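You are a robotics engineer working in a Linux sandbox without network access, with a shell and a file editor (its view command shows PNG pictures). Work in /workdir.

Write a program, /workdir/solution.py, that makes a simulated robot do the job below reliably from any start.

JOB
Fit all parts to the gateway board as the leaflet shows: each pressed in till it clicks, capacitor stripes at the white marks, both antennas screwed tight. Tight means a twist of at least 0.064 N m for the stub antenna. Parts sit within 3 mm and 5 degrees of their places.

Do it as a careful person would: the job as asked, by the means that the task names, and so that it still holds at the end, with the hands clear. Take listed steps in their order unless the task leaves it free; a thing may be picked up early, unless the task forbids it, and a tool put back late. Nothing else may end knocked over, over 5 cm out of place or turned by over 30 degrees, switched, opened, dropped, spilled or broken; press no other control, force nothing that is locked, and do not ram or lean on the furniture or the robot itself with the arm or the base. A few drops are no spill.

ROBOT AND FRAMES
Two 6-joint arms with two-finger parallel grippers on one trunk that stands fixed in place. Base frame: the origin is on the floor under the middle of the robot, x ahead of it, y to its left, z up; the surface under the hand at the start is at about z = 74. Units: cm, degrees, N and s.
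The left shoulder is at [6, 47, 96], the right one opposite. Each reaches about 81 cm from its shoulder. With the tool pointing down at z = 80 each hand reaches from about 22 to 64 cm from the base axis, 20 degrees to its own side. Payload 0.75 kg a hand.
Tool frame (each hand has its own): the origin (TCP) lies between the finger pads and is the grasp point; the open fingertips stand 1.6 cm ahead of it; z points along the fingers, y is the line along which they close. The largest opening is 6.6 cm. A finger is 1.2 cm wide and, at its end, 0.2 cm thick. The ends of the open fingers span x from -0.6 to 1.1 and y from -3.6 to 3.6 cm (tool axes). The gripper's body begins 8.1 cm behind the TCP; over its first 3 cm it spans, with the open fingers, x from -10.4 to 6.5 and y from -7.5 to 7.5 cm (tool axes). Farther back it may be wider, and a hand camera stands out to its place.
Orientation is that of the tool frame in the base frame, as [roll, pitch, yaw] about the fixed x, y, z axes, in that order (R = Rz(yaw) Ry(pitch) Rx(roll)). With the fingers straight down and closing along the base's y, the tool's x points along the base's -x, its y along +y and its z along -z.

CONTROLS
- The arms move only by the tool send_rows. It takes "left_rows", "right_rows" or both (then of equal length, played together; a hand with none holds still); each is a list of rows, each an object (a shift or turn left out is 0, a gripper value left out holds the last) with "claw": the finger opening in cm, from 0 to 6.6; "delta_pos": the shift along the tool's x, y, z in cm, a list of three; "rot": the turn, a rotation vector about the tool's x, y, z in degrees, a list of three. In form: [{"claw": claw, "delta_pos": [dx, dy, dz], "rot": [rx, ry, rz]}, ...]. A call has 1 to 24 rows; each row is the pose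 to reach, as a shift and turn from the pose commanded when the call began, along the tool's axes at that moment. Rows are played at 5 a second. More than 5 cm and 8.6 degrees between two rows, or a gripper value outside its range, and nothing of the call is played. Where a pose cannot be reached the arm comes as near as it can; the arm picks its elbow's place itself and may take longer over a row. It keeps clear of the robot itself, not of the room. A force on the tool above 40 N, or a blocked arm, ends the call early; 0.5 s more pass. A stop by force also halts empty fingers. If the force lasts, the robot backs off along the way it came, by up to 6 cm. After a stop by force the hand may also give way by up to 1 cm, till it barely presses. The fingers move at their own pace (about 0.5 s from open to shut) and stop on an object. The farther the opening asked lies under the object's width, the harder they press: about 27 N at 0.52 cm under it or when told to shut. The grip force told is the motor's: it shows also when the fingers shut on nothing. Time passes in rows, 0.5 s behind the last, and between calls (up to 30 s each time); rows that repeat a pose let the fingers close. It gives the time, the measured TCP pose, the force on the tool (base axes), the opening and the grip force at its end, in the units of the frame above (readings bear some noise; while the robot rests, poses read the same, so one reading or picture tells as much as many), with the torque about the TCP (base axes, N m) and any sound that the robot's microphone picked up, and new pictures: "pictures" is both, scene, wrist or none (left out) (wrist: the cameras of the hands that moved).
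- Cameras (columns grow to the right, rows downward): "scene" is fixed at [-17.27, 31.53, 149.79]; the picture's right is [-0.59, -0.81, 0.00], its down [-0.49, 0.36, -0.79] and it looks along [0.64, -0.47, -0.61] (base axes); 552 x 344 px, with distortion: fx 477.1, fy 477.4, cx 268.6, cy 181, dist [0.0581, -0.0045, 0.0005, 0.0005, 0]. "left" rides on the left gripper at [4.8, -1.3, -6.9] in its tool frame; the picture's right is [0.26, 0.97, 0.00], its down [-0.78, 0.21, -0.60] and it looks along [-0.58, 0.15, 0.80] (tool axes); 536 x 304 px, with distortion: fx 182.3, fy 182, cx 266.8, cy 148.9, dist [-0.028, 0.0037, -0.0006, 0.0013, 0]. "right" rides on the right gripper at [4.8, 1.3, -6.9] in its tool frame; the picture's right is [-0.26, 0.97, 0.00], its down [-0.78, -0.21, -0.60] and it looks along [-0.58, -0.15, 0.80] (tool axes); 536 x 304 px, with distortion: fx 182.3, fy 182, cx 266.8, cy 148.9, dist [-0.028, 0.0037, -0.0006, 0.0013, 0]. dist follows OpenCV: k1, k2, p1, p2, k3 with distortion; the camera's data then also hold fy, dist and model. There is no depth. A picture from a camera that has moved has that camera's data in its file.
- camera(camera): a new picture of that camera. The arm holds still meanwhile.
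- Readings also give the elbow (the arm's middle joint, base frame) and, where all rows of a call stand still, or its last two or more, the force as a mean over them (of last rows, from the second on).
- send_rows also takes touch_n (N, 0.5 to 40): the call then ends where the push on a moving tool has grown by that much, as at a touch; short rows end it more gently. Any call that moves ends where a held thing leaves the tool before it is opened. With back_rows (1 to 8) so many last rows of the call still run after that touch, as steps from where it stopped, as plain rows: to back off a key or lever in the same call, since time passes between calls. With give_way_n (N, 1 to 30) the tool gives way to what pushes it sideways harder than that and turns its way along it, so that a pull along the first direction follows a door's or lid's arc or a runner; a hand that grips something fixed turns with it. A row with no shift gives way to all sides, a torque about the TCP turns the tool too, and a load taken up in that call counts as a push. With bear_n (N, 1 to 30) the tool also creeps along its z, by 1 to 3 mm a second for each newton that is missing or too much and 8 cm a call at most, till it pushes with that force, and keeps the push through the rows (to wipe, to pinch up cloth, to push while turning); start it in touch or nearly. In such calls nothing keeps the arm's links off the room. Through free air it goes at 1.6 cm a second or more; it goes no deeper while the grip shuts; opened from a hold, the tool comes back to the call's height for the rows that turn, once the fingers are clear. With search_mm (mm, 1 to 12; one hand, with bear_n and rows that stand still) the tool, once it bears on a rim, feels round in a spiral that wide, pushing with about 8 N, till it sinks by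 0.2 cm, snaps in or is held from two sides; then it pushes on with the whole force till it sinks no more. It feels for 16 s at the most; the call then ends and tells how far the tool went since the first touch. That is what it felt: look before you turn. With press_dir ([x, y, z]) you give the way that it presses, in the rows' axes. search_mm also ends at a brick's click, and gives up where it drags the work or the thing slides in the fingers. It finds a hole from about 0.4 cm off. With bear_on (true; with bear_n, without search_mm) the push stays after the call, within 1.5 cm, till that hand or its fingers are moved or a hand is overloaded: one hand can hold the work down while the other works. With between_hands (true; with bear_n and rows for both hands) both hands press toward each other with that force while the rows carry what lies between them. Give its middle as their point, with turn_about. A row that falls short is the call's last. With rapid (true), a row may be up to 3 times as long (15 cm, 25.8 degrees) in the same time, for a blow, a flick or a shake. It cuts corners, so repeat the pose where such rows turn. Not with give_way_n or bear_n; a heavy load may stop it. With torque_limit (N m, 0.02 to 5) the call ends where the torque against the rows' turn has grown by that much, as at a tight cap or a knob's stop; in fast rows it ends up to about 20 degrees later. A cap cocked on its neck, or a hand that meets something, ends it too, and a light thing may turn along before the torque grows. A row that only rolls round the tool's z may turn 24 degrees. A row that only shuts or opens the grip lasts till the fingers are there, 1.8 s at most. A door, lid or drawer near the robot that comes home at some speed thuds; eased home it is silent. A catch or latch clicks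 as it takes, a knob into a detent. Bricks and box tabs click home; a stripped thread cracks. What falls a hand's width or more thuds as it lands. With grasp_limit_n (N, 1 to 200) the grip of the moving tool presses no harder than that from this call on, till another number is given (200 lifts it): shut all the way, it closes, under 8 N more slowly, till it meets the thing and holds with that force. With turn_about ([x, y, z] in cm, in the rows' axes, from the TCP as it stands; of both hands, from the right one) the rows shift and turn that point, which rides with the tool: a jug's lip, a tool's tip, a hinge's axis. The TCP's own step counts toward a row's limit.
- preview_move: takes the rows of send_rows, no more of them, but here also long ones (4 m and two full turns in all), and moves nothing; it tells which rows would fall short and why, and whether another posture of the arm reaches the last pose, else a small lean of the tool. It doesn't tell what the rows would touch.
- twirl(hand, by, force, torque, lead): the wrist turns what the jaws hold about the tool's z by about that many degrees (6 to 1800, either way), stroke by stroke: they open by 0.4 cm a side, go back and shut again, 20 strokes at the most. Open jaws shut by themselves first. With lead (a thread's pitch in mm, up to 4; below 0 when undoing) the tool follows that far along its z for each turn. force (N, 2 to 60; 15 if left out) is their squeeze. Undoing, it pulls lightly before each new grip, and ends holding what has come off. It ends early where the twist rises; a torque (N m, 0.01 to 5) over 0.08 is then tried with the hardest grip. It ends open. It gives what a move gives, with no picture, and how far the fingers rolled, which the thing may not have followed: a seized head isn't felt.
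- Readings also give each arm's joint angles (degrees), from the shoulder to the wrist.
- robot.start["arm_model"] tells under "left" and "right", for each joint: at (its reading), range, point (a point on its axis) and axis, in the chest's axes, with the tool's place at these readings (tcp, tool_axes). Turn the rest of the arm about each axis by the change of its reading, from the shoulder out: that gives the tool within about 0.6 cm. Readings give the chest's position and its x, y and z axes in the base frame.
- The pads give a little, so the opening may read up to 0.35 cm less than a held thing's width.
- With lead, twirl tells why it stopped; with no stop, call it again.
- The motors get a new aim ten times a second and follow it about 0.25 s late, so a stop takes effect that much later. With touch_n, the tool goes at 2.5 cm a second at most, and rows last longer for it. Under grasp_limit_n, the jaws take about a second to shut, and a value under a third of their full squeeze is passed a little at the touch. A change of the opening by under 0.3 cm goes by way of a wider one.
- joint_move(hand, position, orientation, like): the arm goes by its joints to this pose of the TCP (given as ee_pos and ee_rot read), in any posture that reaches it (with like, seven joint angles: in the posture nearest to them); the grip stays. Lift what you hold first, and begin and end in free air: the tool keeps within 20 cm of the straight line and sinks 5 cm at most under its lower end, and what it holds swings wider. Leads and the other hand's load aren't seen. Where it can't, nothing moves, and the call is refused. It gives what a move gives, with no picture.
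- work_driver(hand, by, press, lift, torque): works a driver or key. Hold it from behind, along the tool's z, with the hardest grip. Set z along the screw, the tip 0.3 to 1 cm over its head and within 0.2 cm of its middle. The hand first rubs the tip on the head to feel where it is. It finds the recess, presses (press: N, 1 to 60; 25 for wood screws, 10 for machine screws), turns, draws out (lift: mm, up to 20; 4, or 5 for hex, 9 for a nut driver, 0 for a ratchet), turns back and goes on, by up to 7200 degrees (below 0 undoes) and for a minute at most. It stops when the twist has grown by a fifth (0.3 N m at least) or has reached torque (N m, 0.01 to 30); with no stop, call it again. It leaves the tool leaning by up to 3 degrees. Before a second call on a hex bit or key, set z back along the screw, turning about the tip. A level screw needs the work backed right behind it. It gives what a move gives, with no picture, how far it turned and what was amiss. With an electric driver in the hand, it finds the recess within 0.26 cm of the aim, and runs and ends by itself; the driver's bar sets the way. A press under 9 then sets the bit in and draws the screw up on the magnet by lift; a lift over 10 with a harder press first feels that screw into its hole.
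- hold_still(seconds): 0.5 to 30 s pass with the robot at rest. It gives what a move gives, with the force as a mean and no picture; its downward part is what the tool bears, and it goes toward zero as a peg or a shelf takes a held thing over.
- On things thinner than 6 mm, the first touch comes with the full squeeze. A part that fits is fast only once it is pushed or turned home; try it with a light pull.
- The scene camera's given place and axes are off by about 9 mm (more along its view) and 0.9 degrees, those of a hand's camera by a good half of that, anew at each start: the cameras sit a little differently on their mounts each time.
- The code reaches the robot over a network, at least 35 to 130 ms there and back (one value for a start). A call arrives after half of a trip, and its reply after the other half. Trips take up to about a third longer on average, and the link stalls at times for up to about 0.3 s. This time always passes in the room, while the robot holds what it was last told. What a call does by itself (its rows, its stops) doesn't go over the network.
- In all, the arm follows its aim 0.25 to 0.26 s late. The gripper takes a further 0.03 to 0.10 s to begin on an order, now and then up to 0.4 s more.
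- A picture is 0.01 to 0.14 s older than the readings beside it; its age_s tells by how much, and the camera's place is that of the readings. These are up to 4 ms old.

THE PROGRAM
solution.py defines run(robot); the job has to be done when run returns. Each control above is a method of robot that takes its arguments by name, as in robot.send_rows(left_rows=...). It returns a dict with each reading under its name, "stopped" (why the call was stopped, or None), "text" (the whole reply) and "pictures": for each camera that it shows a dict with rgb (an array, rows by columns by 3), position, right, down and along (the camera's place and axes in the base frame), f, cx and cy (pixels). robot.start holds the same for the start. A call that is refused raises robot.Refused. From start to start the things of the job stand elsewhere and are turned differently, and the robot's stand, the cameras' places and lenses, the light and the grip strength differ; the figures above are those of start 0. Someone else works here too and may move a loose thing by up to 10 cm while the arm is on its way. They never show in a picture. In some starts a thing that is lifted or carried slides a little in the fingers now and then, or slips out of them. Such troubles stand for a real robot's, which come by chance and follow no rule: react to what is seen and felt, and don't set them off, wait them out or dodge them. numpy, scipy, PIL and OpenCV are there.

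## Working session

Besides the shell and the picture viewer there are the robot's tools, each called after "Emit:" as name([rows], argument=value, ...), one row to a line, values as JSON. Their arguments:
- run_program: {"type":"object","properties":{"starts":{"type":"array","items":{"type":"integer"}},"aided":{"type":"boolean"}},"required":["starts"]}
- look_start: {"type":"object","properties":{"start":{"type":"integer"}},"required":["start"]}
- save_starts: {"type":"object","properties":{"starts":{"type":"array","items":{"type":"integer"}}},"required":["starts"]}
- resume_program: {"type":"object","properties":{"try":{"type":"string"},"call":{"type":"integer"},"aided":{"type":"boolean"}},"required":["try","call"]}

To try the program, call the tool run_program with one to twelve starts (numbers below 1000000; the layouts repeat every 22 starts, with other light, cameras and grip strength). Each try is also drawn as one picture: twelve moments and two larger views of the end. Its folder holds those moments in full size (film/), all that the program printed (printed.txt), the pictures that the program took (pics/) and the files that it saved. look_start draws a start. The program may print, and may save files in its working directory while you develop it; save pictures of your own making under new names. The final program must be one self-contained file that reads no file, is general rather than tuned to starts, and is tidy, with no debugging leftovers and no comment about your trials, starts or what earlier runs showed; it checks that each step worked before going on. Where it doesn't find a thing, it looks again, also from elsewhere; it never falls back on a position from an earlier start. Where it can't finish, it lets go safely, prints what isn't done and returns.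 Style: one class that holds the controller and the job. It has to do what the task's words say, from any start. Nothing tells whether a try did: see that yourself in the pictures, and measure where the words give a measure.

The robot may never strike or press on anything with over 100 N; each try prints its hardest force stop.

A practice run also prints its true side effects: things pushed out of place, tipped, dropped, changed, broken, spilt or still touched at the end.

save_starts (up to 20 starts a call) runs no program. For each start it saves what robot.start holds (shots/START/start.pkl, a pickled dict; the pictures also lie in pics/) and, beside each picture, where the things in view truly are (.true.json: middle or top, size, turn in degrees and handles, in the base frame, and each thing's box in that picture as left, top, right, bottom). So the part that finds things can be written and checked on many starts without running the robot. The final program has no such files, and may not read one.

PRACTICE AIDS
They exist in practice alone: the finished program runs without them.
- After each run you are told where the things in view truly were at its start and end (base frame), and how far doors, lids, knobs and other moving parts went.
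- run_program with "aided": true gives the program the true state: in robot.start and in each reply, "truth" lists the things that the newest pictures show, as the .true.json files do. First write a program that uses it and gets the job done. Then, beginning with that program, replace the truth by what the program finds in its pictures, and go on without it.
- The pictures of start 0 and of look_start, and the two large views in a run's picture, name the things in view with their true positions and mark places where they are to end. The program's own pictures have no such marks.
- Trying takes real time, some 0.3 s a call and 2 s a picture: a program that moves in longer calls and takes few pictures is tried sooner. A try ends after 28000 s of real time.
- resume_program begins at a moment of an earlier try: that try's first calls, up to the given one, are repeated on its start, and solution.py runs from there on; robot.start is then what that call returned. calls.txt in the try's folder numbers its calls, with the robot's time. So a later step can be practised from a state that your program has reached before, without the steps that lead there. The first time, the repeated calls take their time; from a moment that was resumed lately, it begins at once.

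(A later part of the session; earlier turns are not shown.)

```bash
cd /workdir/src; cat m_motion.py q_handle.py
```

```text
# ---------------------------------------------------------------- the controller and the job

class GatewayAssembler:
    """Drives both arms, keeps a calibrated picture of the bench and fits the parts one by one."""

    def __init__(self, robot):
        self.robot = robot
        self.rng = np.random.default_rng(0)
        self.arms = {hand: Record(command=None, in_step=False, claw=OPEN, offsets=np.zeros(6), base=np.eye(4),
                                  mount=MOUNT[hand], mount_fits=[], board_fits=[], lag_data=[], lag=LAG_PRIOR.copy(),
                                  trim=np.zeros(6), masks={}, held=None, mat_colours=[], grip_middles=[0])
                     for hand in HANDS}
        self.station = self.leaflet = None
        self.parts, self.sounds, self.vacated, self.setbacks = [], [], [], []
        self.calibration = np.zeros(36)
        self.take(robot.start)
        for arm in self.arms.values():
            arm.command = arm.reading

    # ------------------------------------------------------------ readings and motion

    def take(self, reply):
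        """Notes the readings of a reply."""
        self.reply = reply
        lines = " ".join(line for line in reply.get("text", "").splitlines() if line.startswith("heard"))
        self.heard = re.findall("snap|pop", lines)
        self.sounds += self.heard
        for hand, arm in self.arms.items():
            axes = Rotation.from_euler("xyz", reply[hand + "_ee_rot"], degrees=True).as_matrix()
            arm.reading = pose(reply[hand + "_ee_pos"], axes)
            coarse = np.delete(reply[hand + "_joint angles"], 2) * JOINT_SIGN[hand] - JOINT_ZERO
            exact = joints_near(hand, arm.reading, coarse)
            arm.q = exact if np.abs(exact - coarse).max() < 1.5 else coarse
            arm.width = reply[hand + "_grip_width"]
            arm.force = np.array(reply.get(hand + "_mean force") or reply[hand + "_wrist_force"], float)
        return reply

    def moved(self, hand, reply, command):
        """Notes the outcome of a move; one that was stopped or that lost the held part is trouble."""
        arm = self.arms[hand]
        self.take(reply)
        arm.command = command
        if reply["stopped"]:
            arm.trim = np.zeros(6)
            arm.command, arm.in_step = forward(hand, self.aim_for(hand, arm.q, 0)), False
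        if arm.held and arm.width < max(arm.held.gripped - 0.45, arm.held.gripped / 2):
            self.place_of(arm.held)
            self.forget(arm.held)
            arm.held = None
            raise Trouble("the %s hand lost its part" % hand)
        if "pop" in self.heard and not (arm.held and "snap" in self.sounds):
            self.note_pop(hand)
        if reply["stopped"]:
            raise Trouble("the %s arm was stopped: %s" % (hand, reply["stopped"]))

    def tool_at(self, hand, q):
        arm = self.arms[hand]
        return arm.base @ forward(hand, q + arm.offsets)

    def tool(self, hand):
        """Where the tool truly is."""
        return self.tool_at(hand, self.arms[hand].q)

    def joints_for(self, hand, tool, like):
        """The joint readings at which the tool truly has this pose."""
        arm = self.arms[hand]
        return joints_near(hand, inverse(arm.base) @ tool, like + arm.offsets) - arm.offsets

    def aim_for(self, hand, q, travel):
        """The joint command that comes to rest at q after this travel, against weight and friction."""
        arm = self.arms[hand]
        return q + arm.trim - (arm.lag * lag_terms(q, np.clip(np.ones(6) * travel / 0.15, -1, 1))).sum(1)

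    def learn_lag(self, hand, aim, travel):
        """Refits the model of how far each joint trails its command."""
        arm = self.arms[hand]
        arm.lag_data = arm.lag_data[-80:] + [(lag_terms(arm.q, np.sign(travel)), arm.q - aim, np.abs(travel) > 1)]
        terms, lags, moved = (np.array(column) for column in zip(*arm.lag_data))
        for j in range(6):
            use = moved[:, j] & (np.abs(lags[:, j] - terms[:, j] @ LAG_PRIOR[j]) < 1.5)
            a, b = terms[use, j], lags[use, j]
            arm.lag[j] = np.linalg.solve(a.T @ a + 2 * np.eye(4), a.T @ b + 2 * LAG_PRIOR[j])

    def send(self, hand, commands, claw=None, look=False):
        """Plays commanded poses as rows, with more between where the steps are long; with look, gives the view at the end."""
        arm = self.arms[hand]
        if claw is not None:
            arm.claw = float(np.clip(claw, 0, OPEN))
        poses = [arm.command]
        for command in commands:
            start, step = poses[-1], difference(command, poses[-1])
            count = int(max(np.linalg.norm(step[:3]) / 4.8, np.linalg.norm(step[3:]) / 8.4)) + 1
            poses += [nudged(start, step * i / count) for i in range(1, count)] + [command]
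        batches = np.array_split(poses[1:], (len(poses) + 22) // 24)
        for batch in batches:
            rows = [{"claw": arm.claw, "delta_pos": step[:3, 3].tolist(), "rot": turn_vector(step[:3, :3]).tolist()}
                    for step in inverse(arm.command) @ batch]
            pictures = "wrist" if look and batch is batches[-1] else "none"
            self.moved(hand, self.robot.send_rows(**{hand + "_rows": rows}, pictures=pictures), batch[-1])
        return self.view_of(hand) if look else None

    def follow(self, hand, path, free=True, force=None, **options):
        """Moves through joint readings and eases into the last; what it misses that by in free air trims later commands."""
        arm = self.arms[hand]
        last = path[-1] - [arm.q, *path][-2]
        size = np.abs(last * JOINT_LEVERS).max()
        path = [*path[:-1], *(path[-1] - last * left / size for left in (1.4, 0.3) if size > 1.6 * left), path[-1]]
        length = np.linalg.norm(np.diff([arm.q, *path], axis=0) * JOINT_LEVERS, axis=1).sum()
        arm.trim = arm.trim * np.exp(-length / 4)
        aims, travel = [], np.zeros(6)
        for before, q in zip([arm.q, *path], path):
            travel = np.where(travel * (q - before) > 0, travel, 0) + q - before
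            aims.append(self.aim_for(hand, q, travel) + (self.wind_up(hand, q, *force) if force else 0))
        view = self.send(hand, forward(hand, np.array(aims)), **options)
        if free and arm.in_step and length > 2:
            self.learn_lag(hand, aims[-1], travel)
        if free:
            arm.trim = np.clip(arm.trim + (0.4 if length > 2 else 0.7) * (path[-1] - arm.q), -0.6, 0.6)
        return view

    def straight_path(self, hand, q, goal, stride):
        """Joint readings along a straight line from q to a true pose, or None if the arm cannot follow it."""
        start = self.tool_at(hand, q)
        step = difference(goal, start)
        count = int(np.ceil(max(np.linalg.norm(step[:3]) / stride, np.linalg.norm(step[3:]) / 5.5, 0.01)))
        path = [q]
        for i in range(1, count + 1):
            path.append(self.joints_for(hand, nudged(start, step * i / count), path[-1]))
        path = np.array(path)
        if np.isnan(path).any() or np.abs(np.diff(path, axis=0)).max() > 20 or joint_room(path[1:]).min() < -5:
            return None
        return path[1:]

    def slopes(self, hand, q, inner):
        """How a frame that rides on the tool shifts and turns for a degree of each joint."""
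        return difference(self.tool_at(hand, q + 0.01 * np.eye(6)) @ inner, self.tool_at(hand, q) @ inner).T * 100

    def small_change(self, hand, goal, inner, level=False):
        """The joint changes that take a frame on the tool to a goal; the wrist stands in for large joints that would barely move."""
        arm = self.arms[hand]
        change = self.joints_for(hand, goal @ inverse(inner), arm.q) - arm.q
        if np.isnan(change).any():
            raise Trouble("the %s hand cannot reach its goal" % hand)
        still = np.abs(change) < np.array([0.25, 0.1, 0.3, 0, 0, 0]) * (1 + 4 * level)
        slopes = self.slopes(hand, arm.q, inner) * np.array([1, 1, 0.05 if level else 0.4, 0.02, 0.02, 0.02])[:, None]
        change[~still] += np.linalg.lstsq(slopes[:, ~still], slopes[:, still] @ change[still], rcond=None)[0]
        return np.where(still, 0, change)

    def creep(self, hand, goal, inner, level=False, **options):
        """A short, exact move of a frame that rides on the tool."""
        change = self.small_change(hand, goal, inner, level)
        count = int(np.linalg.norm((goal - self.tool(hand) @ inner)[:3, 3]) / 0.8) + 1
        return self.follow(hand, self.arms[hand].q + np.outer(np.arange(1, count + 1) / count, change), **options)

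    def line_up(self, hand, goal, inner, tolerance, way=EZ, **options):
        """Brings a frame that rides on the tool onto the line that runs this way through its goal, at the height that it has."""
        for attempt in range(4):
            error = (goal - self.tool(hand) @ inner)[:3, 3]
            drop = way * error[2] / way[2]
            if np.linalg.norm(error - drop) < tolerance * (1 + attempt / 3):
                break
            self.creep(hand, shifted(goal, -drop), inner, level=np.linalg.norm(error - drop) < 0.35, **options)

    def dip(self, hand, inner, height, **options):
        """Takes a frame on the tool up or down to a height by the shoulder alone, whose arc is known exactly."""
        q, rise = self.arms[hand].q, height - (self.tool(hand) @ inner)[2, 3]
        return self.follow(hand, [q + np.eye(6)[1] * rise / self.slopes(hand, q, inner)[2, 1]], **options)

    def hop(self, hand, inner, height):
        """Lifts a frame on the tool off what it touches, to at least this height."""
        for more in (0.1, 0.2, 0.35, 0.5):
            if (self.tool(hand) @ inner)[2, 3] < height:
                self.dip(hand, inner, height + more, free=False)

    def touch_down(self, hand, goal, inner, beyond):
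        """Lowers a frame on the tool through its goal and that much farther."""
        self.line_up(hand, goal, inner, 0.035, self.slopes(hand, self.arms[hand].q, inner)[:3, 1])
        self.dip(hand, inner, goal[2, 3] - beyond, free=False)

    def wind_up(self, hand, q, inner, force):
        """By how much each joint's command must lead for a frame on the tool to push with this force."""
        return np.degrees(np.degrees(force @ self.slopes(hand, q, inner)[:3]) / 100 / JOINT_STIFFNESS)

    def bear(self, hand, inner, force, shifts=((0, 0, 0),)):
        """Presses with a frame that rides on the tool, while the wrist shifts it sideways from where it is."""
        arm = self.arms[hand]
        slopes, push = self.slopes(hand, arm.q, inner), self.wind_up(hand, arm.q, inner, force)
        sideways = np.linalg.pinv(slopes[:, 3:] * np.array([1, 1, 0.05, 0.02, 0.02, 0.05])[:, None])[:, :3]
        path = arm.q + np.c_[np.zeros((len(shifts), 3)), np.array(shifts) @ sideways.T]
        steps = np.diff(path, axis=0, prepend=[arm.q])
        aims = np.array([self.aim_for(hand, q, np.r_[push[:3], step[3:]]) for q, step in zip(path, steps)]) + push
        self.send(hand, forward(hand, np.r_[[(joints_near(hand, arm.command, arm.q) + aims[0]) / 2], aims]))

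    def swing(self, hand, q):
        """Goes by the joints to these joint readings."""
        arm = self.arms[hand]
        travel, arm.trim = q - arm.q, np.zeros(6)
        aim = self.aim_for(hand, q, travel)
        command = forward(hand, aim)
        angles = Rotation.from_matrix(command[:3, :3]).as_euler("xyz", degrees=True)
        like = np.insert((aim + JOINT_ZERO) * JOINT_SIGN[hand], 2, 0.0)
        self.moved(hand, self.robot.joint_move(hand=hand, position=command[:3, 3].tolist(), orientation=angles.tolist(),
                                               like=like.tolist()), command)
        arm.in_step = True
        self.learn_lag(hand, aim, travel)

    def obstacles(self, without=None):
        """Everything that the hands must keep clear of."""
        things = [placed(PLINTH, np.eye(4)), placed(LEAFLET, self.leaflet)]
        things += [placed(body, self.station) for body in CARRIER + TRAYS + POCKETS + WALLS + FIXTURES]
        return things + [placed(body, part.place) for part in self.parts if part is not without and part.state != "held"
                         for body in part.kind.bulk]

    def hand_points(self, hand, width=None):
        """Points on a hand and on what it holds, and the room that each should keep."""
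        arm = self.arms[hand]
        points, margins = hand_skin(arm.mount, arm.width if width is None else width)
        load = apply(arm.held.in_hand, skin(arm.held.kind.hull, 0.8)) if arm.held else np.zeros((0, 3))
        return np.r_[points, load], np.r_[margins, np.zeros(len(load))]

    def posture(self, hand, tools):
        """The joint readings best suited for true tool poses, and the room that they leave the joints."""
        arm = self.arms[hand]
        both = postures(hand, inverse(arm.base) @ tools) - arm.offsets
        room = joint_room(both)
        merit = np.where(room < 0, -999, np.minimum(room, 15) - 0.1 * np.abs(np.nan_to_num(both[..., 3])))
        best = merit.argmax(-1)[..., None]
        return np.take_along_axis(both, best[..., None], -2)[..., 0, :], np.take_along_axis(room, best, -1)[..., 0]

    def rise(self, hand, q, height, stride=3.0):
        """Joint readings on the way up from q until the tool is at this height: straight, or by the shoulder."""
        tool = self.tool_at(hand, q)
        climb = height - tool[2, 3]
        if climb < 0.05:
            return np.array([q])
        path = self.straight_path(hand, q, shifted(tool, climb * way_in(tool) / way_in(tool)[2]), stride)
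        if path is None:
            lever = np.linalg.norm((tool[:3, 3] - SHOULDER[hand])[:2])
            path = q - np.outer(np.linspace(0, np.degrees(climb / lever), int(climb / 3) + 2)[1:], np.eye(6)[1])
        return np.r_[[q], path]

    def find_way(self, hand, q):
        """Joint readings up from the present ones, across, and down to q, as low and direct as the obstacles allow."""
        arm = self.arms[hand]
        points, obstacles = self.hand_points(hand), self.obstacles()
        best = (0.3, None)
        for tuck, height in itertools.product((0, 0.5, 1), (0, 8, 11, 14, 17, 20, 24, 28, 34)):
            up, down = (self.rise(hand, end, TABLE_HEIGHT + height) for end in (arm.q, q))
            corners = [up[-1], *(end[-1] + tuck * TUCKING * (PARKED - end[-1]) for end in (up, down) if tuck), down[-1]]
            across = np.concatenate([np.linspace(a, b, int(np.abs(b - a).max() / 3) + 2) for a, b in zip(corners, corners[1:])])
            tools = self.tool_at(hand, across)
            wanted = np.minimum(1 + np.minimum(*(np.abs(across - across[i]).max(1) for i in (0, -1))) / 8, 2.5)
            if clearance(tools[::4], *points, obstacles, 1.0).min() > best[0]:
                room = (clearance(tools, *points, obstacles, 2.5) / wanted).min()
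                best = max(best, (room, (up[1:], corners, down[-2::-1])), key=lambda way: way[0])
                if room >= 1:
                    break
< truncated lines 260-287 >
...t another opening."""
        return self.send(hand, [forward(hand, self.aim_for(hand, self.arms[hand].q, 0))], claw, **options)

    # ------------------------------------------------------------ handling a part

    def go_over(self, hand, tool, height, **options):
        """Travels to that much short of a true pose, coming down the last stretch straight; gives the view from there."""
        q, room = self.posture(hand, shifted(tool, height * way_in(tool)))
        if room < 0:
            raise Trouble("the %s hand cannot get there" % hand)
        down = self.rise(hand, q, self.tool_at(hand, q)[2, 3] + 1.5)[::-1]
        return self.travel(hand, down[0], down[1:], look=True, **options)

    def lift(self, hand, height, **options):
        """Draws the hand up from where it is."""
        return self.follow(hand, self.rise(hand, self.arms[hand].q, self.tool(hand)[2, 3] + max(height, 0.1), 1.2)[1:], **options)

    def pick(self, part, carry):
        """Takes a loose part up."""
        hand, kind, arm = carry.hand, part.kind, self.arms[carry.hand]
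        tool, tip = part.place @ carry.hold, pose(FINGERTIP)
        roomy = all(clearance(shifted(tool, 2.5 * way_in(tool))[None], *self.hand_points(hand, width), self.obstacles(), 0.5) >= 0.5
                    for width in np.linspace(carry.opening, OPEN, 3))
        self.use(hand)
        if arm.claw != (OPEN if roomy else carry.opening):
            self.rest(hand, OPEN if roomy else carry.opening)
        view = self.go_over(hand, tool, 2.5)
        if self.is_gone(part, [view]):
            self.perceive([view])
            raise Trouble("the %s has been moved" % kind.name)
        patches = self.patches_at([view], middle_of(kind, part.place), self.others(part), 3.2)
        if patches:
            prior = np.diag(1 / np.square([0.2, 0.2, 0.05, 0.7, 0.7, 4]))
            part.place = fit_edges(kind, part.place, patches, prior)
        tool, part.examined = part.place @ carry.hold, False
        above = shifted(tool, way_in(tool)) @ tip
        self.rest(hand, carry.opening)
        self.creep(hand, above, tip)
        self.line_up(hand, above, tip, 0.08)
        thin = part.flat and np.ptp(apply(part.place, kind.hull.vertices)[:, 2]) < 0.8
        for attempt in range(3):
            self.creep(hand, shifted(tool, -(0.2 * thin + 0.08 * attempt) * EZ) @ tip, tip, free=not thin)
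            if (self.tool(hand) @ tip - tool @ tip)[2, 3] < 0.1:
                break
        self.line_up(hand, tool @ tip, tip, 0.09, free=not thin)
        before = inverse(self.tool(hand)) @ part.place
        self.sounds.clear()
        self.rest(hand, 0 if carry.rough else carry.width - 1)
        if not (arm.width > 0.6 * carry.width if carry.rough else -0.35 < arm.width - carry.width < 0.15):
            self.let_go(hand, carry.opening)
            raise Trouble("the %s is not gripped as it should be" % kind.name)
        part.state, arm.held, part.gripped, part.in_hand = "held", part, arm.width, self.centred(hand, part, before)
        seen = self.refit_held(hand, self.lift(hand, 3.0, look=True), fresh=True)
        if not carry.rough and (not seen or angle_of(part.in_hand[:3, :3] @ carry.hold[:3, :3]) > 20):
            raise Trouble("the %s does not sit in the hand as planned" % kind.name)

    def centred(self, hand, part, in_hand):
        """A part's pose in the hand once the fingers have squared it up."""
        faces = part.kind.bulk[0].planes[:, :3] @ in_hand[:3, :3].T
        closing = faces[faces[:, 1].argmax()]
        if part.kind.cylinder and abs(in_hand[1, 2]) < 0.7:
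            closing = unit(EY - in_hand[1, 2] * in_hand[:3, 2])
        middle = pose(part.kind.bulk[0].vertices.mean(0))
        shift = np.median(self.arms[hand].grip_middles) - (in_hand @ middle)[1, 3]
        return nudged(in_hand @ middle, np.r_[shift * EY, np.degrees(np.cross(closing, EY))]) @ inverse(middle)

    def refit_held(self, hand, view, fresh=False):
        """Checks how a part sits in the hand: closely after a fresh grasp, later only for a clear slip; tells if it shows."""
        part = self.arms[hand].held
        kind, place, axes = part.kind, view.tool @ part.in_hand, np.kron(np.eye(2), view.tool[:3, :3])
        patches, free = [patch_of(view, middle_of(kind, place), 3.6, doubts=["green"])], axes[:, [0, 2, 4]].T

        def fitted(start, shift, swing):
            prior = axes @ np.diag(1 / np.square([shift, 0.07, shift, 0.2, swing, 0.2])) @ axes.T
            return fit_edges(kind, start, patches, prior)

        def merit(steps):
            return rough_scores(kind, moved(kind, place, steps @ free), patches, 0.06) - np.square(steps / (2, 2, 50)).sum(1)

        near = fitted(place, *((0.06, 0.5) if part.flat else (0.15, 3)))
        far = fitted(moved(kind, place, best_of(merit, np.array([0.3, 0.3, 8]), 5, 100, self.rng)[0] @ free), 0.15, 3)
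        (old, most), (new, more) = (fine_score(kind, spot, patches) for spot in (near, far))
        new *= min(most / max(more, 0.1), 1)
        slid = new > max(old + 0.25 * most, 0.45 * most) and np.abs(apply(far, kind.hull.vertices) - apply(near, kind.hull.vertices)).max() > 0.25
        place = far if slid else near if fresh else place
        if kind.name == "capacitor" and (fresh or slid):
            turned, part.stripe = capacitor_aligned(place, patches)
            place = turned if part.stripe > CLEAR_STRIPE else place
        if fresh and part.flat and old > 0.7 * most:
            self.arms[hand].grip_middles.append(apply(inverse(view.tool) @ near, kind.bulk[0].vertices.mean(0))[1])
        part.in_hand = self.centred(hand, part, inverse(view.tool) @ place)
        return not belies(kind, place, patches[0], -0.1)

    def let_go(self, hand, opening, pushing=False):
        """Opens the fingers where they are, with the arm at ease or still pushing, and draws them up."""
        self.arms[hand].held = None
        if pushing:
            self.send(hand, [self.arms[hand].command], opening)
        else:
            self.rest(hand, opening)
        self.lift(hand, 3.5)

    def lay_down(self, part, carry):
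        """Sets the held part down on the mat."""
        hand, kind = carry.hand, part.kind
        self.refit_held(hand, self.go_over(hand, carry.goal @ inverse(part.in_hand), 1.2))
        self.creep(hand, shifted(carry.goal, -0.15 * EZ), part.in_hand, free=False)
        if self.place_of(part)[2, 3] > carry.goal[2, 3] + 0.08:
            self.creep(hand, shifted(carry.goal, -0.25 * EZ), part.in_hand, free=False)
        part.place = laid(kind, self.place_of(part), TABLE_HEIGHT)
        part.state, part.flat, part.examined = "loose", True, False
        self.let_go(hand, carry.release)

    def board_shift(self, view):
        """The transform from where the board is to where the arm's model has it in the posture of this view."""
        fit = measure_board(view, inverse(self.station) @ view.camera, (0.25, 0.25, 0.1, 0.3, 0.3, 0.5),
                            self.board_blockers(), self.rng)
        shift, tip = view.camera @ inverse(self.station @ fit.camera), apply(view.tool, FINGERTIP)
        trusted = fit.found >= max(30, 0.55 * fit.tried) and np.linalg.norm(apply(shift, tip) - tip) < 0.6
        return shift if trusted else np.eye(4)

    def sight_socket(self, part, carry, view):
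        """The pose of the held part's seat as the arm's model has it here, from a view of the board."""
        self.refit_held(carry.hand, view)
        return self.board_shift(view) @ self.goal_of(part, carry)

    def goal_of(self, part, carry):
        return pose(self.seat_of(part.kind, carry.socket)[:3, 3], carry.goal[:3, :3])

    def clicked(self):
        """Whether something has clicked home since the sounds were cleared, and has not come out again."""
        return self.sounds[-1:] == ["snap"]

    def note_pop(self, hand):
        """A seated part has been heard to come out: the one nearest to the hand is to be pushed home anew."""
        tip = apply(self.tool(hand), FINGERTIP)
        clipped = [part for part in self.seated() if part.kind.name != "antenna"]
        for part in sorted(clipped, key=lambda part: np.linalg.norm(middle_of(part.kind, part.place) - tip))[:1]:
            part.fast = False

    def feel_in(self, part, hand, seat, depth, tries):
        """Sets the held part down where its socket's mouth most likely is, till it sinks in; tells whether it did."""
        odds, level = OFFSET_ODDS, depth
        for attempt in range(tries):
            mouth = shifted(seat, OFFSETS[(catches(OFFSETS[:, None] - OFFSETS) @ odds).argmax()] + level * EZ)
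            if attempt:
                self.hop(hand, part.in_hand, max(self.place_of(part)[2, 3], mouth[2, 3]) + 0.15)
            self.touch_down(hand, mouth, part.in_hand, 0.35)
            offs = [(self.place_of(part) - seat)[:3, 3]]
            for force in (4, 9, 15, 20):
                self.bear(hand, part.in_hand, -force * EZ, self.pull(part, mouth) + WIGGLE[-1 if force < 9 else 0:])
                offs.append((self.place_of(part) - seat)[:3, 3])
                astray = min(np.linalg.norm((part.place - aim)[:2, 3]) for aim in (mouth, seat)) > 0.2
                if self.clicked() or offs[-1][2] < depth - 0.3 and not astray:
                    return True
                if force > 9 and (astray or offs[-1][2] > offs[1][2] - 0.12):
                    break
            odds = odds * (1 - catches(OFFSETS - np.array(offs)[:, None]).max(0))
            level = np.clip(offs[0][2], depth, depth + 0.3)
        return False

    def pull(self, part, aim):
        """The sideways shift that draws the held part back toward the pose that it is aimed at."""
        return np.clip((aim - self.place_of(part))[:3, 3] * (0.8, 0.8, 0), -0.15, 0.15)

    def press_home(self, part, hand, seat):
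        """Pushes a part that has entered its socket till it clicks; tells whether it did."""
        entered, screwed = self.place_of(part), part.kind.name == "antenna"
        if not self.clicked():
            self.creep(hand, shifted(entered, (seat - entered)[2, 3] * EZ), part.in_hand, free=False)
        for force in () if screwed else (7, 12, 16, 20, 24, 28):
            if self.clicked() or (self.place_of(part) - seat)[2, 3] < -0.5:
                break
            self.bear(hand, part.in_hand, -force * EZ, [self.pull(part, entered)])
        self.bear(hand, part.in_hand, -3 * EZ)
        return (self.place_of(part) - seat)[2, 3] < 0.3 if screwed else self.clicked()

    def insert(self, part, carry):
        """Presses the held part into its socket."""
        hand, kind = carry.hand, part.kind
        depth = SOCKETS[carry.socket][2] - kind.seat[2]
        over = depth * EZ - 0.15 * self.station[:3, 0] * ("plug" in kind.name)
        if kind.name == "capacitor" and part.stripe < CLEAR_STRIPE:
            raise Trouble("the capacitor's stripe cannot be made out")
        view = self.go_over(hand, shifted(carry.goal, over) @ inverse(part.in_hand), 1.2)
        self.setbacks.append(Record(point=middle_of(kind, carry.goal), hand=hand, axes=self.tool(hand)[:3, :3]))
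        for tries in (4, 8):
            seat = self.sight_socket(part, carry, view)
            view = self.creep(hand, shifted(seat, over + 0.4 * EZ), part.in_hand, look=True)
            seat = self.sight_socket(part, carry, view)
            try:
                inside = self.feel_in(part, hand, seat, depth, tries) and (
                    self.press_home(part, hand, seat) or self.stands_in(part, hand, seat, depth))
            except Trouble:
                inside = self.clicked()
                if not inside:
                    raise
            if inside:
                part.state, part.socket, part.place, part.turns = "seated", carry.socket, self.goal_of(part, carry), 0
                part.fast, self.parts = self.clicked() and kind.name != "antenna", self.others(part) + [part]
                return self.let_go(hand, carry.release, pushing=True)
            view = self.lift(hand, depth + 1.2 - (self.place_of(part) - seat)[2, 3], look=True)
        raise Trouble("the %s does not go into %s" % (kind.name, carry.socket))

    def stands_in(self, part, hand, seat, depth):
        """Whether a look shows the held part upright and well inside its socket."""
        self.refit_held(hand, self.rest(hand, look=True))
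        off = difference(self.place_of(part), seat)
        return np.linalg.norm(off[:2]) < 0.25 and off[2] < depth - 0.25 and np.linalg.norm(off[3:5]) < 9

    def press_top(self, part):
        """Pushes a part that stands in its socket home with the shut fingertips; if it stays proud, it counts as loose."""
        tip, obstacles, options = pose(FINGERTIP), self.obstacles(part), []
        tools = pose(apply(part.place, part.kind.height * EZ), ATTITUDES) @ inverse(tip)
        for hand in HANDS:
            room = clearance(tools, *hand_skin(self.arms[hand].mount, 0), obstacles, 0.5)
            costs = self.awkwardness(hand, tools) + slant(tools[:, :3, 2]) / 10 + 20 * (0.5 - room)
            options.append((costs.min(), hand, tools[costs.argmin()]))
        hand, tool = min(options, key=lambda option: option[0])[1:]
        self.use(hand)
        self.rest(hand, 0)
        top = self.board_shift(self.go_over(hand, tool, 2.2)) @ tool @ tip
        self.sounds.clear()
        self.creep(hand, shifted(top, 1.2 * EZ), tip)
        with contextlib.suppress(Trouble):
            self.touch_down(hand, top, tip, 0)
            for force in (8, 15, 21, 26, 30):
                if not self.clicked() and (self.tool(hand) @ tip - top)[2, 3] > -0.6:
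                    self.bear(hand, tip, -force * EZ)
        gap = (self.tool(hand) @ tip - top)[2, 3]
        part.fast = self.clicked() or -0.6 < gap < 0.15
        if not part.fast and gap > 0:
            part.state, part.place, part.flat, part.examined = "loose", shifted(part.place, gap * EZ), False, True
        elif not part.fast:
            self.forget(part)
        self.lift(hand, 3.5)
        self.rest(hand, OPEN)

    def put_aside(self, hand):
        """Lays the held part down on free mat: on one of its sides if the hand can, else as it is held or from an upright hand."""
        part, obstacles = self.arms[hand].held, self.obstacles()
        as_held = [resting(part.kind.hull.vertices, np.zeros(3), up) for up in (self.place_of(part)[2, :3], -part.in_hand[2, :3])]
        for rests, gap in ((part.kind.rests, 0), (as_held, 0), (as_held, 0.5), (as_held, 1.5)):
            places = shifted(self.staging_places(part, rests), gap * EZ)
            tools = places @ inverse(part.in_hand)
            for i in np.argsort(self.awkwardness(hand, tools))[:60]:
                opening = self.free_opening(hand, tools[i], part.gripped + 0.1, obstacles)
                if opening:
                    return self.lay_down(part, Record(hand=hand, goal=places[i], release=opening))
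        raise Trouble("no place for the %s" % part.kind.name)
```

```bash
cd /workdir/src; cat e_plan.py p_plan.py o_find.py
```

```text
# ---------------------------------------------------------------- ways to hold a part

FINGERTIP = np.array([0.37, 0, 1.55])
# Points on a finger's gripping face, counted from the fingertip, and the area that each stands for.
PAD = np.array([(x * (0.48 + 0.25 * back) - 0.08 * back, 0, -back) for back in np.arange(0.05, 1.6, 0.15)
                for x in np.linspace(-0.86, 0.86, 7)])
PAD_AREA = 0.021 * (1 - 0.5 * PAD[:, 2]) * np.exp(PAD[:, 2] / 1.2)
TIP_SKIN = FINGER_SKIN[FINGER_SKIN[:, 2] > -1]
# The point between the pads with which an antenna is turned, and its height and width at the nut and at the rod.
STROKE_GRIP = np.array([0.33, 0, 1.15])
ANTENNA_GRIPS = ((0.55, 1.3), (2.2, 1.0))
STROKE_OPENING, STROKE_STEP = 2.4, 8
THREAD_TURNS = 2.9
# By how much the twist must grow (N m) for an antenna to count as tight.
TIGHT_TWIST = 0.1
# What it costs to lay a part down and take it up anew, against the cost of an awkward grasp.
REGRASP_TOLL = 7
# And what it costs on top of that to stand it on its narrow foot.
TOPPLE_TOLL = 8
# Sideways shifts that help a pressed part slide down the bevel of its socket.
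WIGGLE = 0.08 * np.array([EX, -EX, EY, -EY, 0 * EZ])
# Offsets at which a socket may truly lie from where it is seen, and how likely each is.
OFFSETS = grid(*[np.linspace(-0.36, 0.36, 19)] * 2, 0)
OFFSET_ODDS = (1 + np.square(OFFSETS).sum(1) / 0.03) ** -2.5
TIME_LIMIT = 4500


def catches(misses):
    """How likely a part finds its socket if it is set down this far off."""
    return 0.8 * np.exp(-np.square(misses[..., :2]).sum(-1) / 0.016)


def grasps_of(kind):
    """The ways to hold a part: each has the tool's axes, a width, and rated places for the tool (part's frame)."""
    if kind.grasps is None:
        kind.grasps = []
        for heading in range(0, 360, 15 if kind.cylinder else 90):
            spin = about(EZ, heading)
            low, high = (pick(kind.bulk[0].vertices @ spin, 0) for pick in (np.min, np.max))
            middle, half = (low + high) / 2, (high - low) / 2
            half[0] = 0.3 if kind.cylinder else half[0]
            spans = [np.arange(-int(reach / 0.12), int(reach / 0.12) + 1) * 0.12 for reach in half[::2] + 0.6]
            tips = np.array([(u, 0, z) for u in spans[0] for z in spans[1]])
            for lean in range(-180, 180, 15 if kind.cylinder else 10):
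                axes = about(EY, lean) @ DOWN
                spots = tips[:, None] + PAD @ axes.T
                weights = np.clip((half[::2] - np.abs(spots[..., ::2])) / 0.1, 0, 1).prod(2) * PAD_AREA
                area = weights.sum(1) + 1e-6
                centre = (weights[..., None] * spots).sum(1) / area[:, None]
                cost = (8 * np.maximum(1 - area / min(0.8, half[0] * 1.6), 0) ** 2 + 0.6 * np.abs(centre[:, 2])
                        + (30 if kind.cylinder else 7) * np.abs(centre[:, 0]) + 5 * np.maximum(np.abs(tips[:, 2]) - half[2] + 0.2, 0))
                good = np.nonzero((area > 0.09) & (cost < 9))[0]
                kind.grasps.append(Record(axes=spin @ axes, width=2 * half[1], cost=cost[good],
                                          places=(middle + tips[good] - axes @ FINGERTIP) @ spin.T))
    return kind.grasps


def tip_costs(grasp, place, obstacles, floor_gap):
    """For each place of a grasp, how badly the fingertips lack room round a part that has this pose."""
    tools = place @ pose(grasp.places, grasp.axes)
    tips = TIP_SKIN + (grasp.width / 2 + 0.25) * EY
    room = clearance(tools, np.r_[tips, tips @ MIRROR], np.zeros(2 * len(tips)), obstacles, 0.4)
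    return np.where(room < floor_gap, np.inf, 12 * (0.4 - room) ** 2 + 2 * (0.4 - room))


def askew_cost(kind, holds):
    """How unsure holds are that need not be square to a part: by their skew and by the pads' share on its body."""
    body, closing = kind.bulk[0], holds[:, :3, 1]
    squareness = closing @ body.planes[:, :3].T
    face = body.planes[squareness.argmax(1)]
    spots = apply(holds, FINGERTIP + PAD) @ body.planes[:, :3].T + body.planes[:, 3]
    reach = -spots / np.where(np.abs(squareness) < 1e-6, 1e-6, squareness)[:, None]
    chords = (np.where(squareness[:, None] > -1e-6, reach, np.inf).min(2)
              - np.where(squareness[:, None] > -1e-6, -np.inf, reach).max(2))
    width = np.ptp(face[:, :3] @ body.vertices.T, axis=1)[:, None]
    area = (np.clip(4 * (chords / width - 0.6), 0, 1) * PAD_AREA).sum(1)
    off_middle = (inverse(holds) @ np.r_[body.vertices.mean(0), 1])[:, :3] - FINGERTIP + 0.4 * EZ
    return ((slant(-squareness.max(1)[:, None] * EZ) / 18) ** 2 + 25 * np.maximum(1 - area / 0.7, 0) ** 2
            + 2 * np.linalg.norm(off_middle[:, ::2], axis=1) + 3 * closing[:, 2] ** 2)


def way_in(tool):
    """The direction nearest to straight up in which open fingers slide off what lies between them."""
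    return unit(EZ - tool[2, 1] * tool[:3, 1])


def cheapest_route(costs, goals, toll):
    """The carries (hand, grasp, from, to) from placement 0 to a goal; costs holds [hand, placement, grasp]."""
    onward = np.where(goals, 0, np.inf)
    levels = []
    for _ in range(4):
        ends = costs + onward[:, None]
        totals = costs + ends.min(1, keepdims=True)
        levels.append((totals, ends))
        onward = np.where(goals, np.inf, totals.min((0, 2)) + toll)
        onward[0] = np.inf
    best = [totals[:, 0].min() for totals, _ in levels]
    if np.isinf(min(best)):
        return None
    route, at = [], 0
    for totals, ends in levels[np.argmin(best)::-1]:
        hand, grasp = np.unravel_index(totals[:, at].argmin(), totals[:, at].shape)
        route.append((hand, grasp, at, ends[hand, :, grasp].argmin()))
        at = route[-1][3]
    return route
    # ------------------------------------------------------------ planning

    def seat_of(self, kind, socket):
        return self.station @ pose(kind.seat + (*SOCKETS[socket][0], 0))

    def staging_places(self, part, rests):
        """Poses in which a part could be laid down on free mat, to be taken up anew."""
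        spots = grid(np.arange(25, 46, 1.5), np.arange(-62, 46, 1.5), TABLE_HEIGHT + 0.3)
        room = np.min([(spots @ o.normals.T + o.heights).max(1) for o in self.obstacles(part)], 0)
        crowded = 6 * np.maximum(6 - room, 0) + 999 * (room < 3.2)
        chosen = {np.argmin(np.linalg.norm(spots[:, :2] - wish, axis=1) + crowded) for wish in ((30, 0), (35, -30), (36, 25))}
        spins = pose(rotation=about(EZ, np.arange(0, 360, 20)))
        return np.concatenate([pose(spots[i] - 0.3 * EZ) @ spins @ rest for rest in rests for i in chosen])

    def reach_room(self, hand, tools):
        """The room that true tool poses leave the joints, in degrees; beyond reach it falls with the distance."""
        wrists = apply(inverse(self.arms[hand].base), tools[:, :3, 3] - HAND_LENGTH * tools[:, :3, 2])
        beyond = np.linalg.norm(wrists - SHOULDER[hand], axis=1) - UPPER_ARM - FOREARM
        return np.where(beyond > 0, -15 - 5 * beyond, self.posture(hand, tools)[1])

    def awkwardness(self, hand, tools):
        """How ill true tool poses suit an arm for fine work; infinite where it cannot do it."""
        q, room = self.posture(hand, tools)
        room = np.minimum(room, self.posture(hand, shifted(tools, 3 * EZ))[1])
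        reach = np.linalg.norm((tools[:, :3, 3] - SHOULDER[hand])[:, :2], axis=1)
        cants = np.degrees(np.arcsin(np.abs(tools[:, 2, 1]).clip(0, 1)))
        cost = ((slant(tools[:, :3, 2]) / 32) ** 2 + (cants / 14) ** 2 + np.maximum(12 - room, 0) ** 2 / 20
                + np.maximum(reach - 50, 0) / 8 + np.maximum(25 - np.abs(q[:, 4]), 0) / 5
                + np.maximum(50 - q[:, 2], 0) ** 2 / 100)
        return np.where(room > 2, cost, np.inf)

    def plan(self, part, sockets):
        """The first carry on the best route of a part into one of these sockets, or with none to a free spot."""
        kind, grasps, obstacles = part.kind, grasps_of(part.kind), self.obstacles(part)
        seats = [(socket, self.seat_of(kind, socket) @ pose(rotation=spin)) for socket in sockets for spin in kind.symmetry[:4]]
        places = np.array([part.place] + [seat for _, seat in seats] + list(self.staging_places(part, kind.rests)))
        seated = (np.arange(len(places)) > 0) & (np.arange(len(places)) <= len(seats))
        goals = seated if sockets else np.arange(len(places)) > 0
        usual = pose([grasp.places[grasp.cost.argmin()] for grasp in grasps], [grasp.axes for grasp in grasps])
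        ups = places[:, 2, :3]
        leans = np.degrees(np.arccos(np.clip(-ups @ usual[:, :3, 2].T, -1, 1)))
        cants = np.degrees(np.arcsin(np.abs(ups @ usual[:, :3, 1].T).clip(0, 1)))
        able = np.nonzero((leans < 58) & (cants < np.where(np.arange(len(places)) == 0, 50, 35)[:, None]))
        tools = places[able[0]] @ usual[able[1]]
        costs = np.full((2, *leans.shape), np.inf, np.float32)
        for i, hand in enumerate(HANDS):
            costs[i][able] = self.awkwardness(hand, tools) * (1 + 0.5 * seated[able[0]])
        costs[:, 1 + len(seats):] += TOPPLE_TOLL * (len(kind.bulk) == 2 and kind.name != "heat sink") * (ups[1 + len(seats):, 2:] > 0.9)
        if kind.name == "capacitor":
            top_in_sight = unit((usual @ MOUNT["right"])[:, :3, 3] - kind.height * EZ)[:, 2] > 0.55
            costs[:, seated[:, None] & ~top_in_sight] = np.inf
        for p, place in enumerate(places[:1 + len(seats)]):
            for setback in self.setbacks_at(kind, place):
                if setback.hand:
                    costs[HANDS.index(setback.hand), p, angle_of((place @ usual)[:, :3, :3] @ setback.axes.T) < 25] += 4
        costs[:, 0] += (0 if part.flat else 1) * leans[0] / 20
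        known = {}

        def snugness(p, g):
            if (p, g) not in known:
                own = [placed(body, places[p]) for body in kind.bulk[1:]]
                known[p, g] = tip_costs(grasps[g], places[p], obstacles + own, 0.12 if seated[p] else 0.02)
            return known[p, g]

        checked = {}
        for _ in range(600):
            route = cheapest_route(costs, goals, REGRASP_TOLL)
            if route is None:
                break
            fresh = [carry for carry in route if carry not in checked]
            if not fresh:
                carry = checked[route[0]]
                carry.socket = seats[route[0][3] - 1][0] if seated[route[0][3]] else None
                carry.more = len(route) - 1
                return carry
            for h, g, a, b in fresh:
                grasp, hand = grasps[g], HANDS[h]
                rating = grasp.cost + snugness(a, g) + snugness(b, g)
                hold = pose(grasp.places[rating.argmin()], grasp.axes)
                openings = [self.free_opening(hand, places[p] @ hold, grasp.width, obstacles) if np.isfinite(rating.min())
                            else grasp.width if np.isfinite(snugness(p, g).min()) else None for p in (a, b)]
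                for p, opening in zip((a, b), openings):
                    if opening is None:
                        costs[h, p, g] = np.inf
                if None not in openings:
                    costs[h, b if a == 0 and not seated[b] else a, g] += rating.min() + 2 * (openings[0] < grasp.width + 1)
                    checked[h, g, a, b] = Record(hand=hand, hold=hold, width=grasp.width, opening=openings[0],
                                                 release=openings[1], goal=places[b], rough=False)
        return None

    def free_opening(self, hand, tool, width, obstacles):
        """The opening with which a hand can come down to this pose and close without touching anything, or None."""
        tools = shifted(tool, np.outer([0, 1.5], way_in(tool)))

        def free(opening):
            return clearance(tools, *hand_skin(self.arms[hand].mount, opening), obstacles, 0.5).min() > -0.01

        if self.posture(hand, tools)[1].min() > 1 and free(width):
            return next(filter(free, np.minimum(width + np.array([1.4, 0.9, 0.5]), OPEN)), None)
        return None

    def plan_snatch(self, part):
        """A rough grasp, askew if need be, for a part that lies where no proper one is possible."""
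        kind, obstacles = part.kind, self.obstacles(part)
        points, margins = hand_skin(np.eye(4), 0)
        finger = np.arange(len(FINGER_SKIN))

        def holds(hand, start, steps):
            axes = turn(steps[:, :3]) @ start
            spans = kind.hull.vertices @ axes[:, :, 1].T
            tips = kind.bulk[0].vertices.mean(0) + (axes[:, :, ::2] @ steps[:, 3:, None])[..., 0]
            tips += axes[:, :, 1] * ((spans.min(0) + spans.max(0)) / 2 - (tips * axes[:, :, 1]).sum(1))[:, None]
            hold, opening = pose(tips, axes) @ pose(-FINGERTIP), np.ptp(spans, axis=0) + 0.8
            tools = part.place @ hold
            room = clearance(tools, *(rows[2 * len(finger):] for rows in hand_skin(self.arms[hand].mount, 0)), obstacles, 0.3)
            for side in (1, -1):
                room = np.minimum(room, clearance(tools @ pose(np.outer(side * opening / 2, EY)), points[finger] * (1, side, 1),
                                                  margins[finger], obstacles, 0.3))
            flaws = (np.maximum(-room, 0) + np.maximum(opening - OPEN, 0) + np.maximum(4 - self.reach_room(hand, tools), 0) / 10)
            cost = askew_cost(kind, hold) + (np.abs(tools[:, 2, 1]) / 0.3) ** 2 + 3 * (0.3 - room) + 60 * flaws
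            for setback in self.setbacks_at(kind, part.place):
                cost += 4 * (setback.hand == hand and angle_of(tools[:, :3, :3] @ setback.axes.T) < 20)
            return cost, hold, opening, flaws

        options = []
        for hand in HANDS:
            starts = part.place[:3, :3].T @ ATTITUDES
            starts = starts[self.posture(hand, pose(middle_of(kind, part.place), ATTITUDES) @ pose(-FINGERTIP))[1] > 0]
            if len(starts):
                for start in starts[np.argsort(holds(hand, starts, np.tile([0, 0, 0, 0, 0.2], (len(starts), 1)))[0])[:6]]:
                    step = best_of(lambda steps: -holds(hand, start, steps)[0], (8, 8, 8, 0.4, 0.4), 8, 80, self.rng)[0]
                    cost, hold, opening, flaws = (value[0] for value in holds(hand, start, step[None]))
                    if flaws < 0.08 and cost < 30:
                        options.append(Record(cost=cost, hand=hand, hold=hold, opening=min(opening, OPEN), rough=True,
                                              width=np.ptp(kind.bulk[0].vertices, axis=0)[np.abs(hold[:3, 1]).argmax()]))
        return min(options, key=lambda option: option.cost, default=None)

    # ------------------------------------------------------------ finding the parts

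    def place_of(self, part):
        """A part's pose; one in a hand goes with that hand."""
        for hand, arm in self.arms.items():
            if arm.held is part:
                part.place = self.tool(hand) @ part.in_hand
        return part.place

    def on_board(self, point):
        return (np.abs(apply(inverse(self.station), point)[:2]) < (9.2, 14.7)).all()

    def site_at(self, point, others):
        """What a part near this point can rest on."""
        def near(things, reach):
            return [thing for thing in things if (thing.normals @ point + thing.heights).max() < reach]

        ground = near([placed(body, self.station) for body in TRAYS + CARRIER], 3.5)
        under = [body.high[2] for body in ground if np.isfinite(entry(body.body, apply(inverse(body.place), point + 9 * EZ), -EZ))]
        props = [placed(body, self.station) for body in POCKETS] + [placed(LEAFLET, self.leaflet)]
        props += [placed(part.kind.hull, part.place) for part in others]
        local = np.abs(apply(inverse(self.station), point)[:2] - (1.5, 0))
        mid_tray = local[0] < 6 and 21 < local[1] < 42
        return Record(floor=max(under, default=TABLE_HEIGHT), ground=ground,
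                      may_lean=bool(near(props, 2.8) or (ground and not mid_tray)))

    def patches_at(self, views, point, others, radius=4.2):
        """The pieces round a point of the views that show it best."""
        views = sorted((view for view in views if shows(view, point, 2)),
                       key=lambda view: np.linalg.norm(view.camera[:3, 3] - point) - 12 * shows(view, point, 16))
        screens, doubts = ((), ["green"]) if self.on_board(point) else ([(CARRIER[0], self.station)], PLAIN)
        patches = [patch_of(view, point, radius, others, screens, doubts) for view in views[:4]]
        return [patch for patch in patches if patch]

    def others(self, part):
        return [other for other in self.parts if other is not part]

    def forget(self, part):
        """Notes that a part has left its place, near which it is to be sought."""
        self.parts = self.others(part)
        self.vacated.append(middle_of(part.kind, part.place) * (1, 1, 0) + (TABLE_HEIGHT + 1) * EZ)

    def is_gone(self, part, views):
        """Whether one of these views shows that a part is not where it was."""
        patches = self.patches_at(views, middle_of(part.kind, part.place), self.others(part), 3.2)
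        return any(belies(part.kind, part.place, patch) for patch in patches)

    def perceive(self, views, board_too=False):
        """Brings the list of loose parts in line with these views; gives the parts that are new."""
        layers = [(view, view.scenery, TABLE_HEIGHT) for view in views]
        layers += [(view, board_scenery(view, self.station), self.station[2, 3]) for view in views if board_too]
        for part in [part for part in self.parts if part.state == "loose"]:
            if self.is_gone(part, views):
                self.forget(part)
        found, tried = [], []
        for _ in range(3):
            blobs = sorted((blob for view, *layer in layers for blob in blobs_in(view, self.parts, *layer)), key=lambda b: -b.worth)
            count = len(found)
            for blob in blobs:
                pixel = project(blob.view.lens, apply(inverse(blob.view.camera), blob.point)).astype(int)
                if covered_by(blob.view, found[count:], 0.5)[pixel[1], pixel[0]] or any(
                        blob.colours == old.colours and np.linalg.norm(blob.point - old.point) < 1.2 for old in tried):
                    continue
                tried.append(blob)
                part = self.part_at(blob, views, board_too and self.on_board(blob.point))
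                if part:
                    self.parts.append(part)
                    found.append(part)
            if len(found) == count:
                break
        return found

    def part_at(self, blob, views, on_board):
        """The loose part that a blob shows, if any; on the board, only parts that are missing are looked for."""
        known = [part.kind for part in self.parts if on_board or part.state != "loose"]
        kinds = [kind for kind in MODELS if kind.colour in blob.colours and blob.area < 6 * kind.area
                 and sum(other is kind for other in known) < len(kind.sockets)]
        patches = self.patches_at(views, blob.point, self.parts)
        if not kinds or not patches:
            return None
        fit = recognise(kinds, blob, self.site_at(blob.point, self.parts), patches, self.rng)
        close = sum(patch.scale > 9 for patch in patches)
        foot = apply(inverse(self.station) @ fit.place, fit.kind.hull.vertices)[:, 2].min()
        if on_board:
            plausible = (foot < 1.7 and fit.score > 0.3 * fit.most
                         and edge_support(fit.kind, fit.place, patches) > (0.5 if close > 1 else 0.4))
        else:
            plausible = (foot < TRAY_LEVEL + 1.2 and not self.on_board(middle_of(fit.kind, fit.place))
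                         and fit.score > (0.3 if close else 0.05) * fit.most)
        if not plausible or fit.most < 0.4 * fit.kind.area:
            return None
        return Record(kind=fit.kind, place=fit.place, flat=fit.flat, match=fit.score / fit.most, state="loose",
                      examined=close > 1)

    def examine(self, part):
        """Looks at a part closely from two sides, and from more till its telling faces have been seen; gives what it finds there."""
        middle, views, hands, found = middle_of(part.kind, part.place), [], HANDS, []

        def dislike(sights, q):
            if not views:
                return 0.5 * np.abs(slant(sights) - 30) + 8 * sights @ unit(sum(unseen, 0.01 * EZ))
            if len(views) > 1:
                return np.maximum(slant(sights) - 55, 0) + 60 * sights @ unseen[0]
            apart = np.degrees(np.arccos(np.clip(sights @ unit(middle - views[0].camera[:3, 3]), -1, 1)))
            return np.maximum(slant(sights) - 45, 0) - np.minimum(apart, 50)

        while part and len(views) < 4:
            unseen = [face for face in telling_faces(part.kind, part.place)
                      if all(unit(view.camera[:3, 3] - middle) @ face < 0.3 for view in views)]
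            if len(views) > 1 and not unseen:
                break
            hand, q = self.viewpoint(hands, middle, (12.5, 14, 16, 19), dislike, part)
            if len(views) > 1 and unit((self.tool_at(hand, q) @ self.arms[hand].mount)[:3, 3] - middle) @ unseen[0] < 0.3:
                break
            views, hands = views + [self.look_from(hand, q)], [hand]
            if len(views) == 1 and self.is_gone(part, views):
                return self.perceive(views, self.on_board(middle))
            if len(views) > 1:
                self.parts = [other for other in self.others(part) if all(other is not new for new in found) and (
                    other.state != "loose" or other.examined or np.linalg.norm(middle_of(other.kind, other.place) - middle) > 5)]
                found = self.perceive(views, self.on_board(middle))
                part = next((new for new in found if np.linalg.norm(middle_of(new.kind, new.place) - middle) < 1.5), None)
        return found
```

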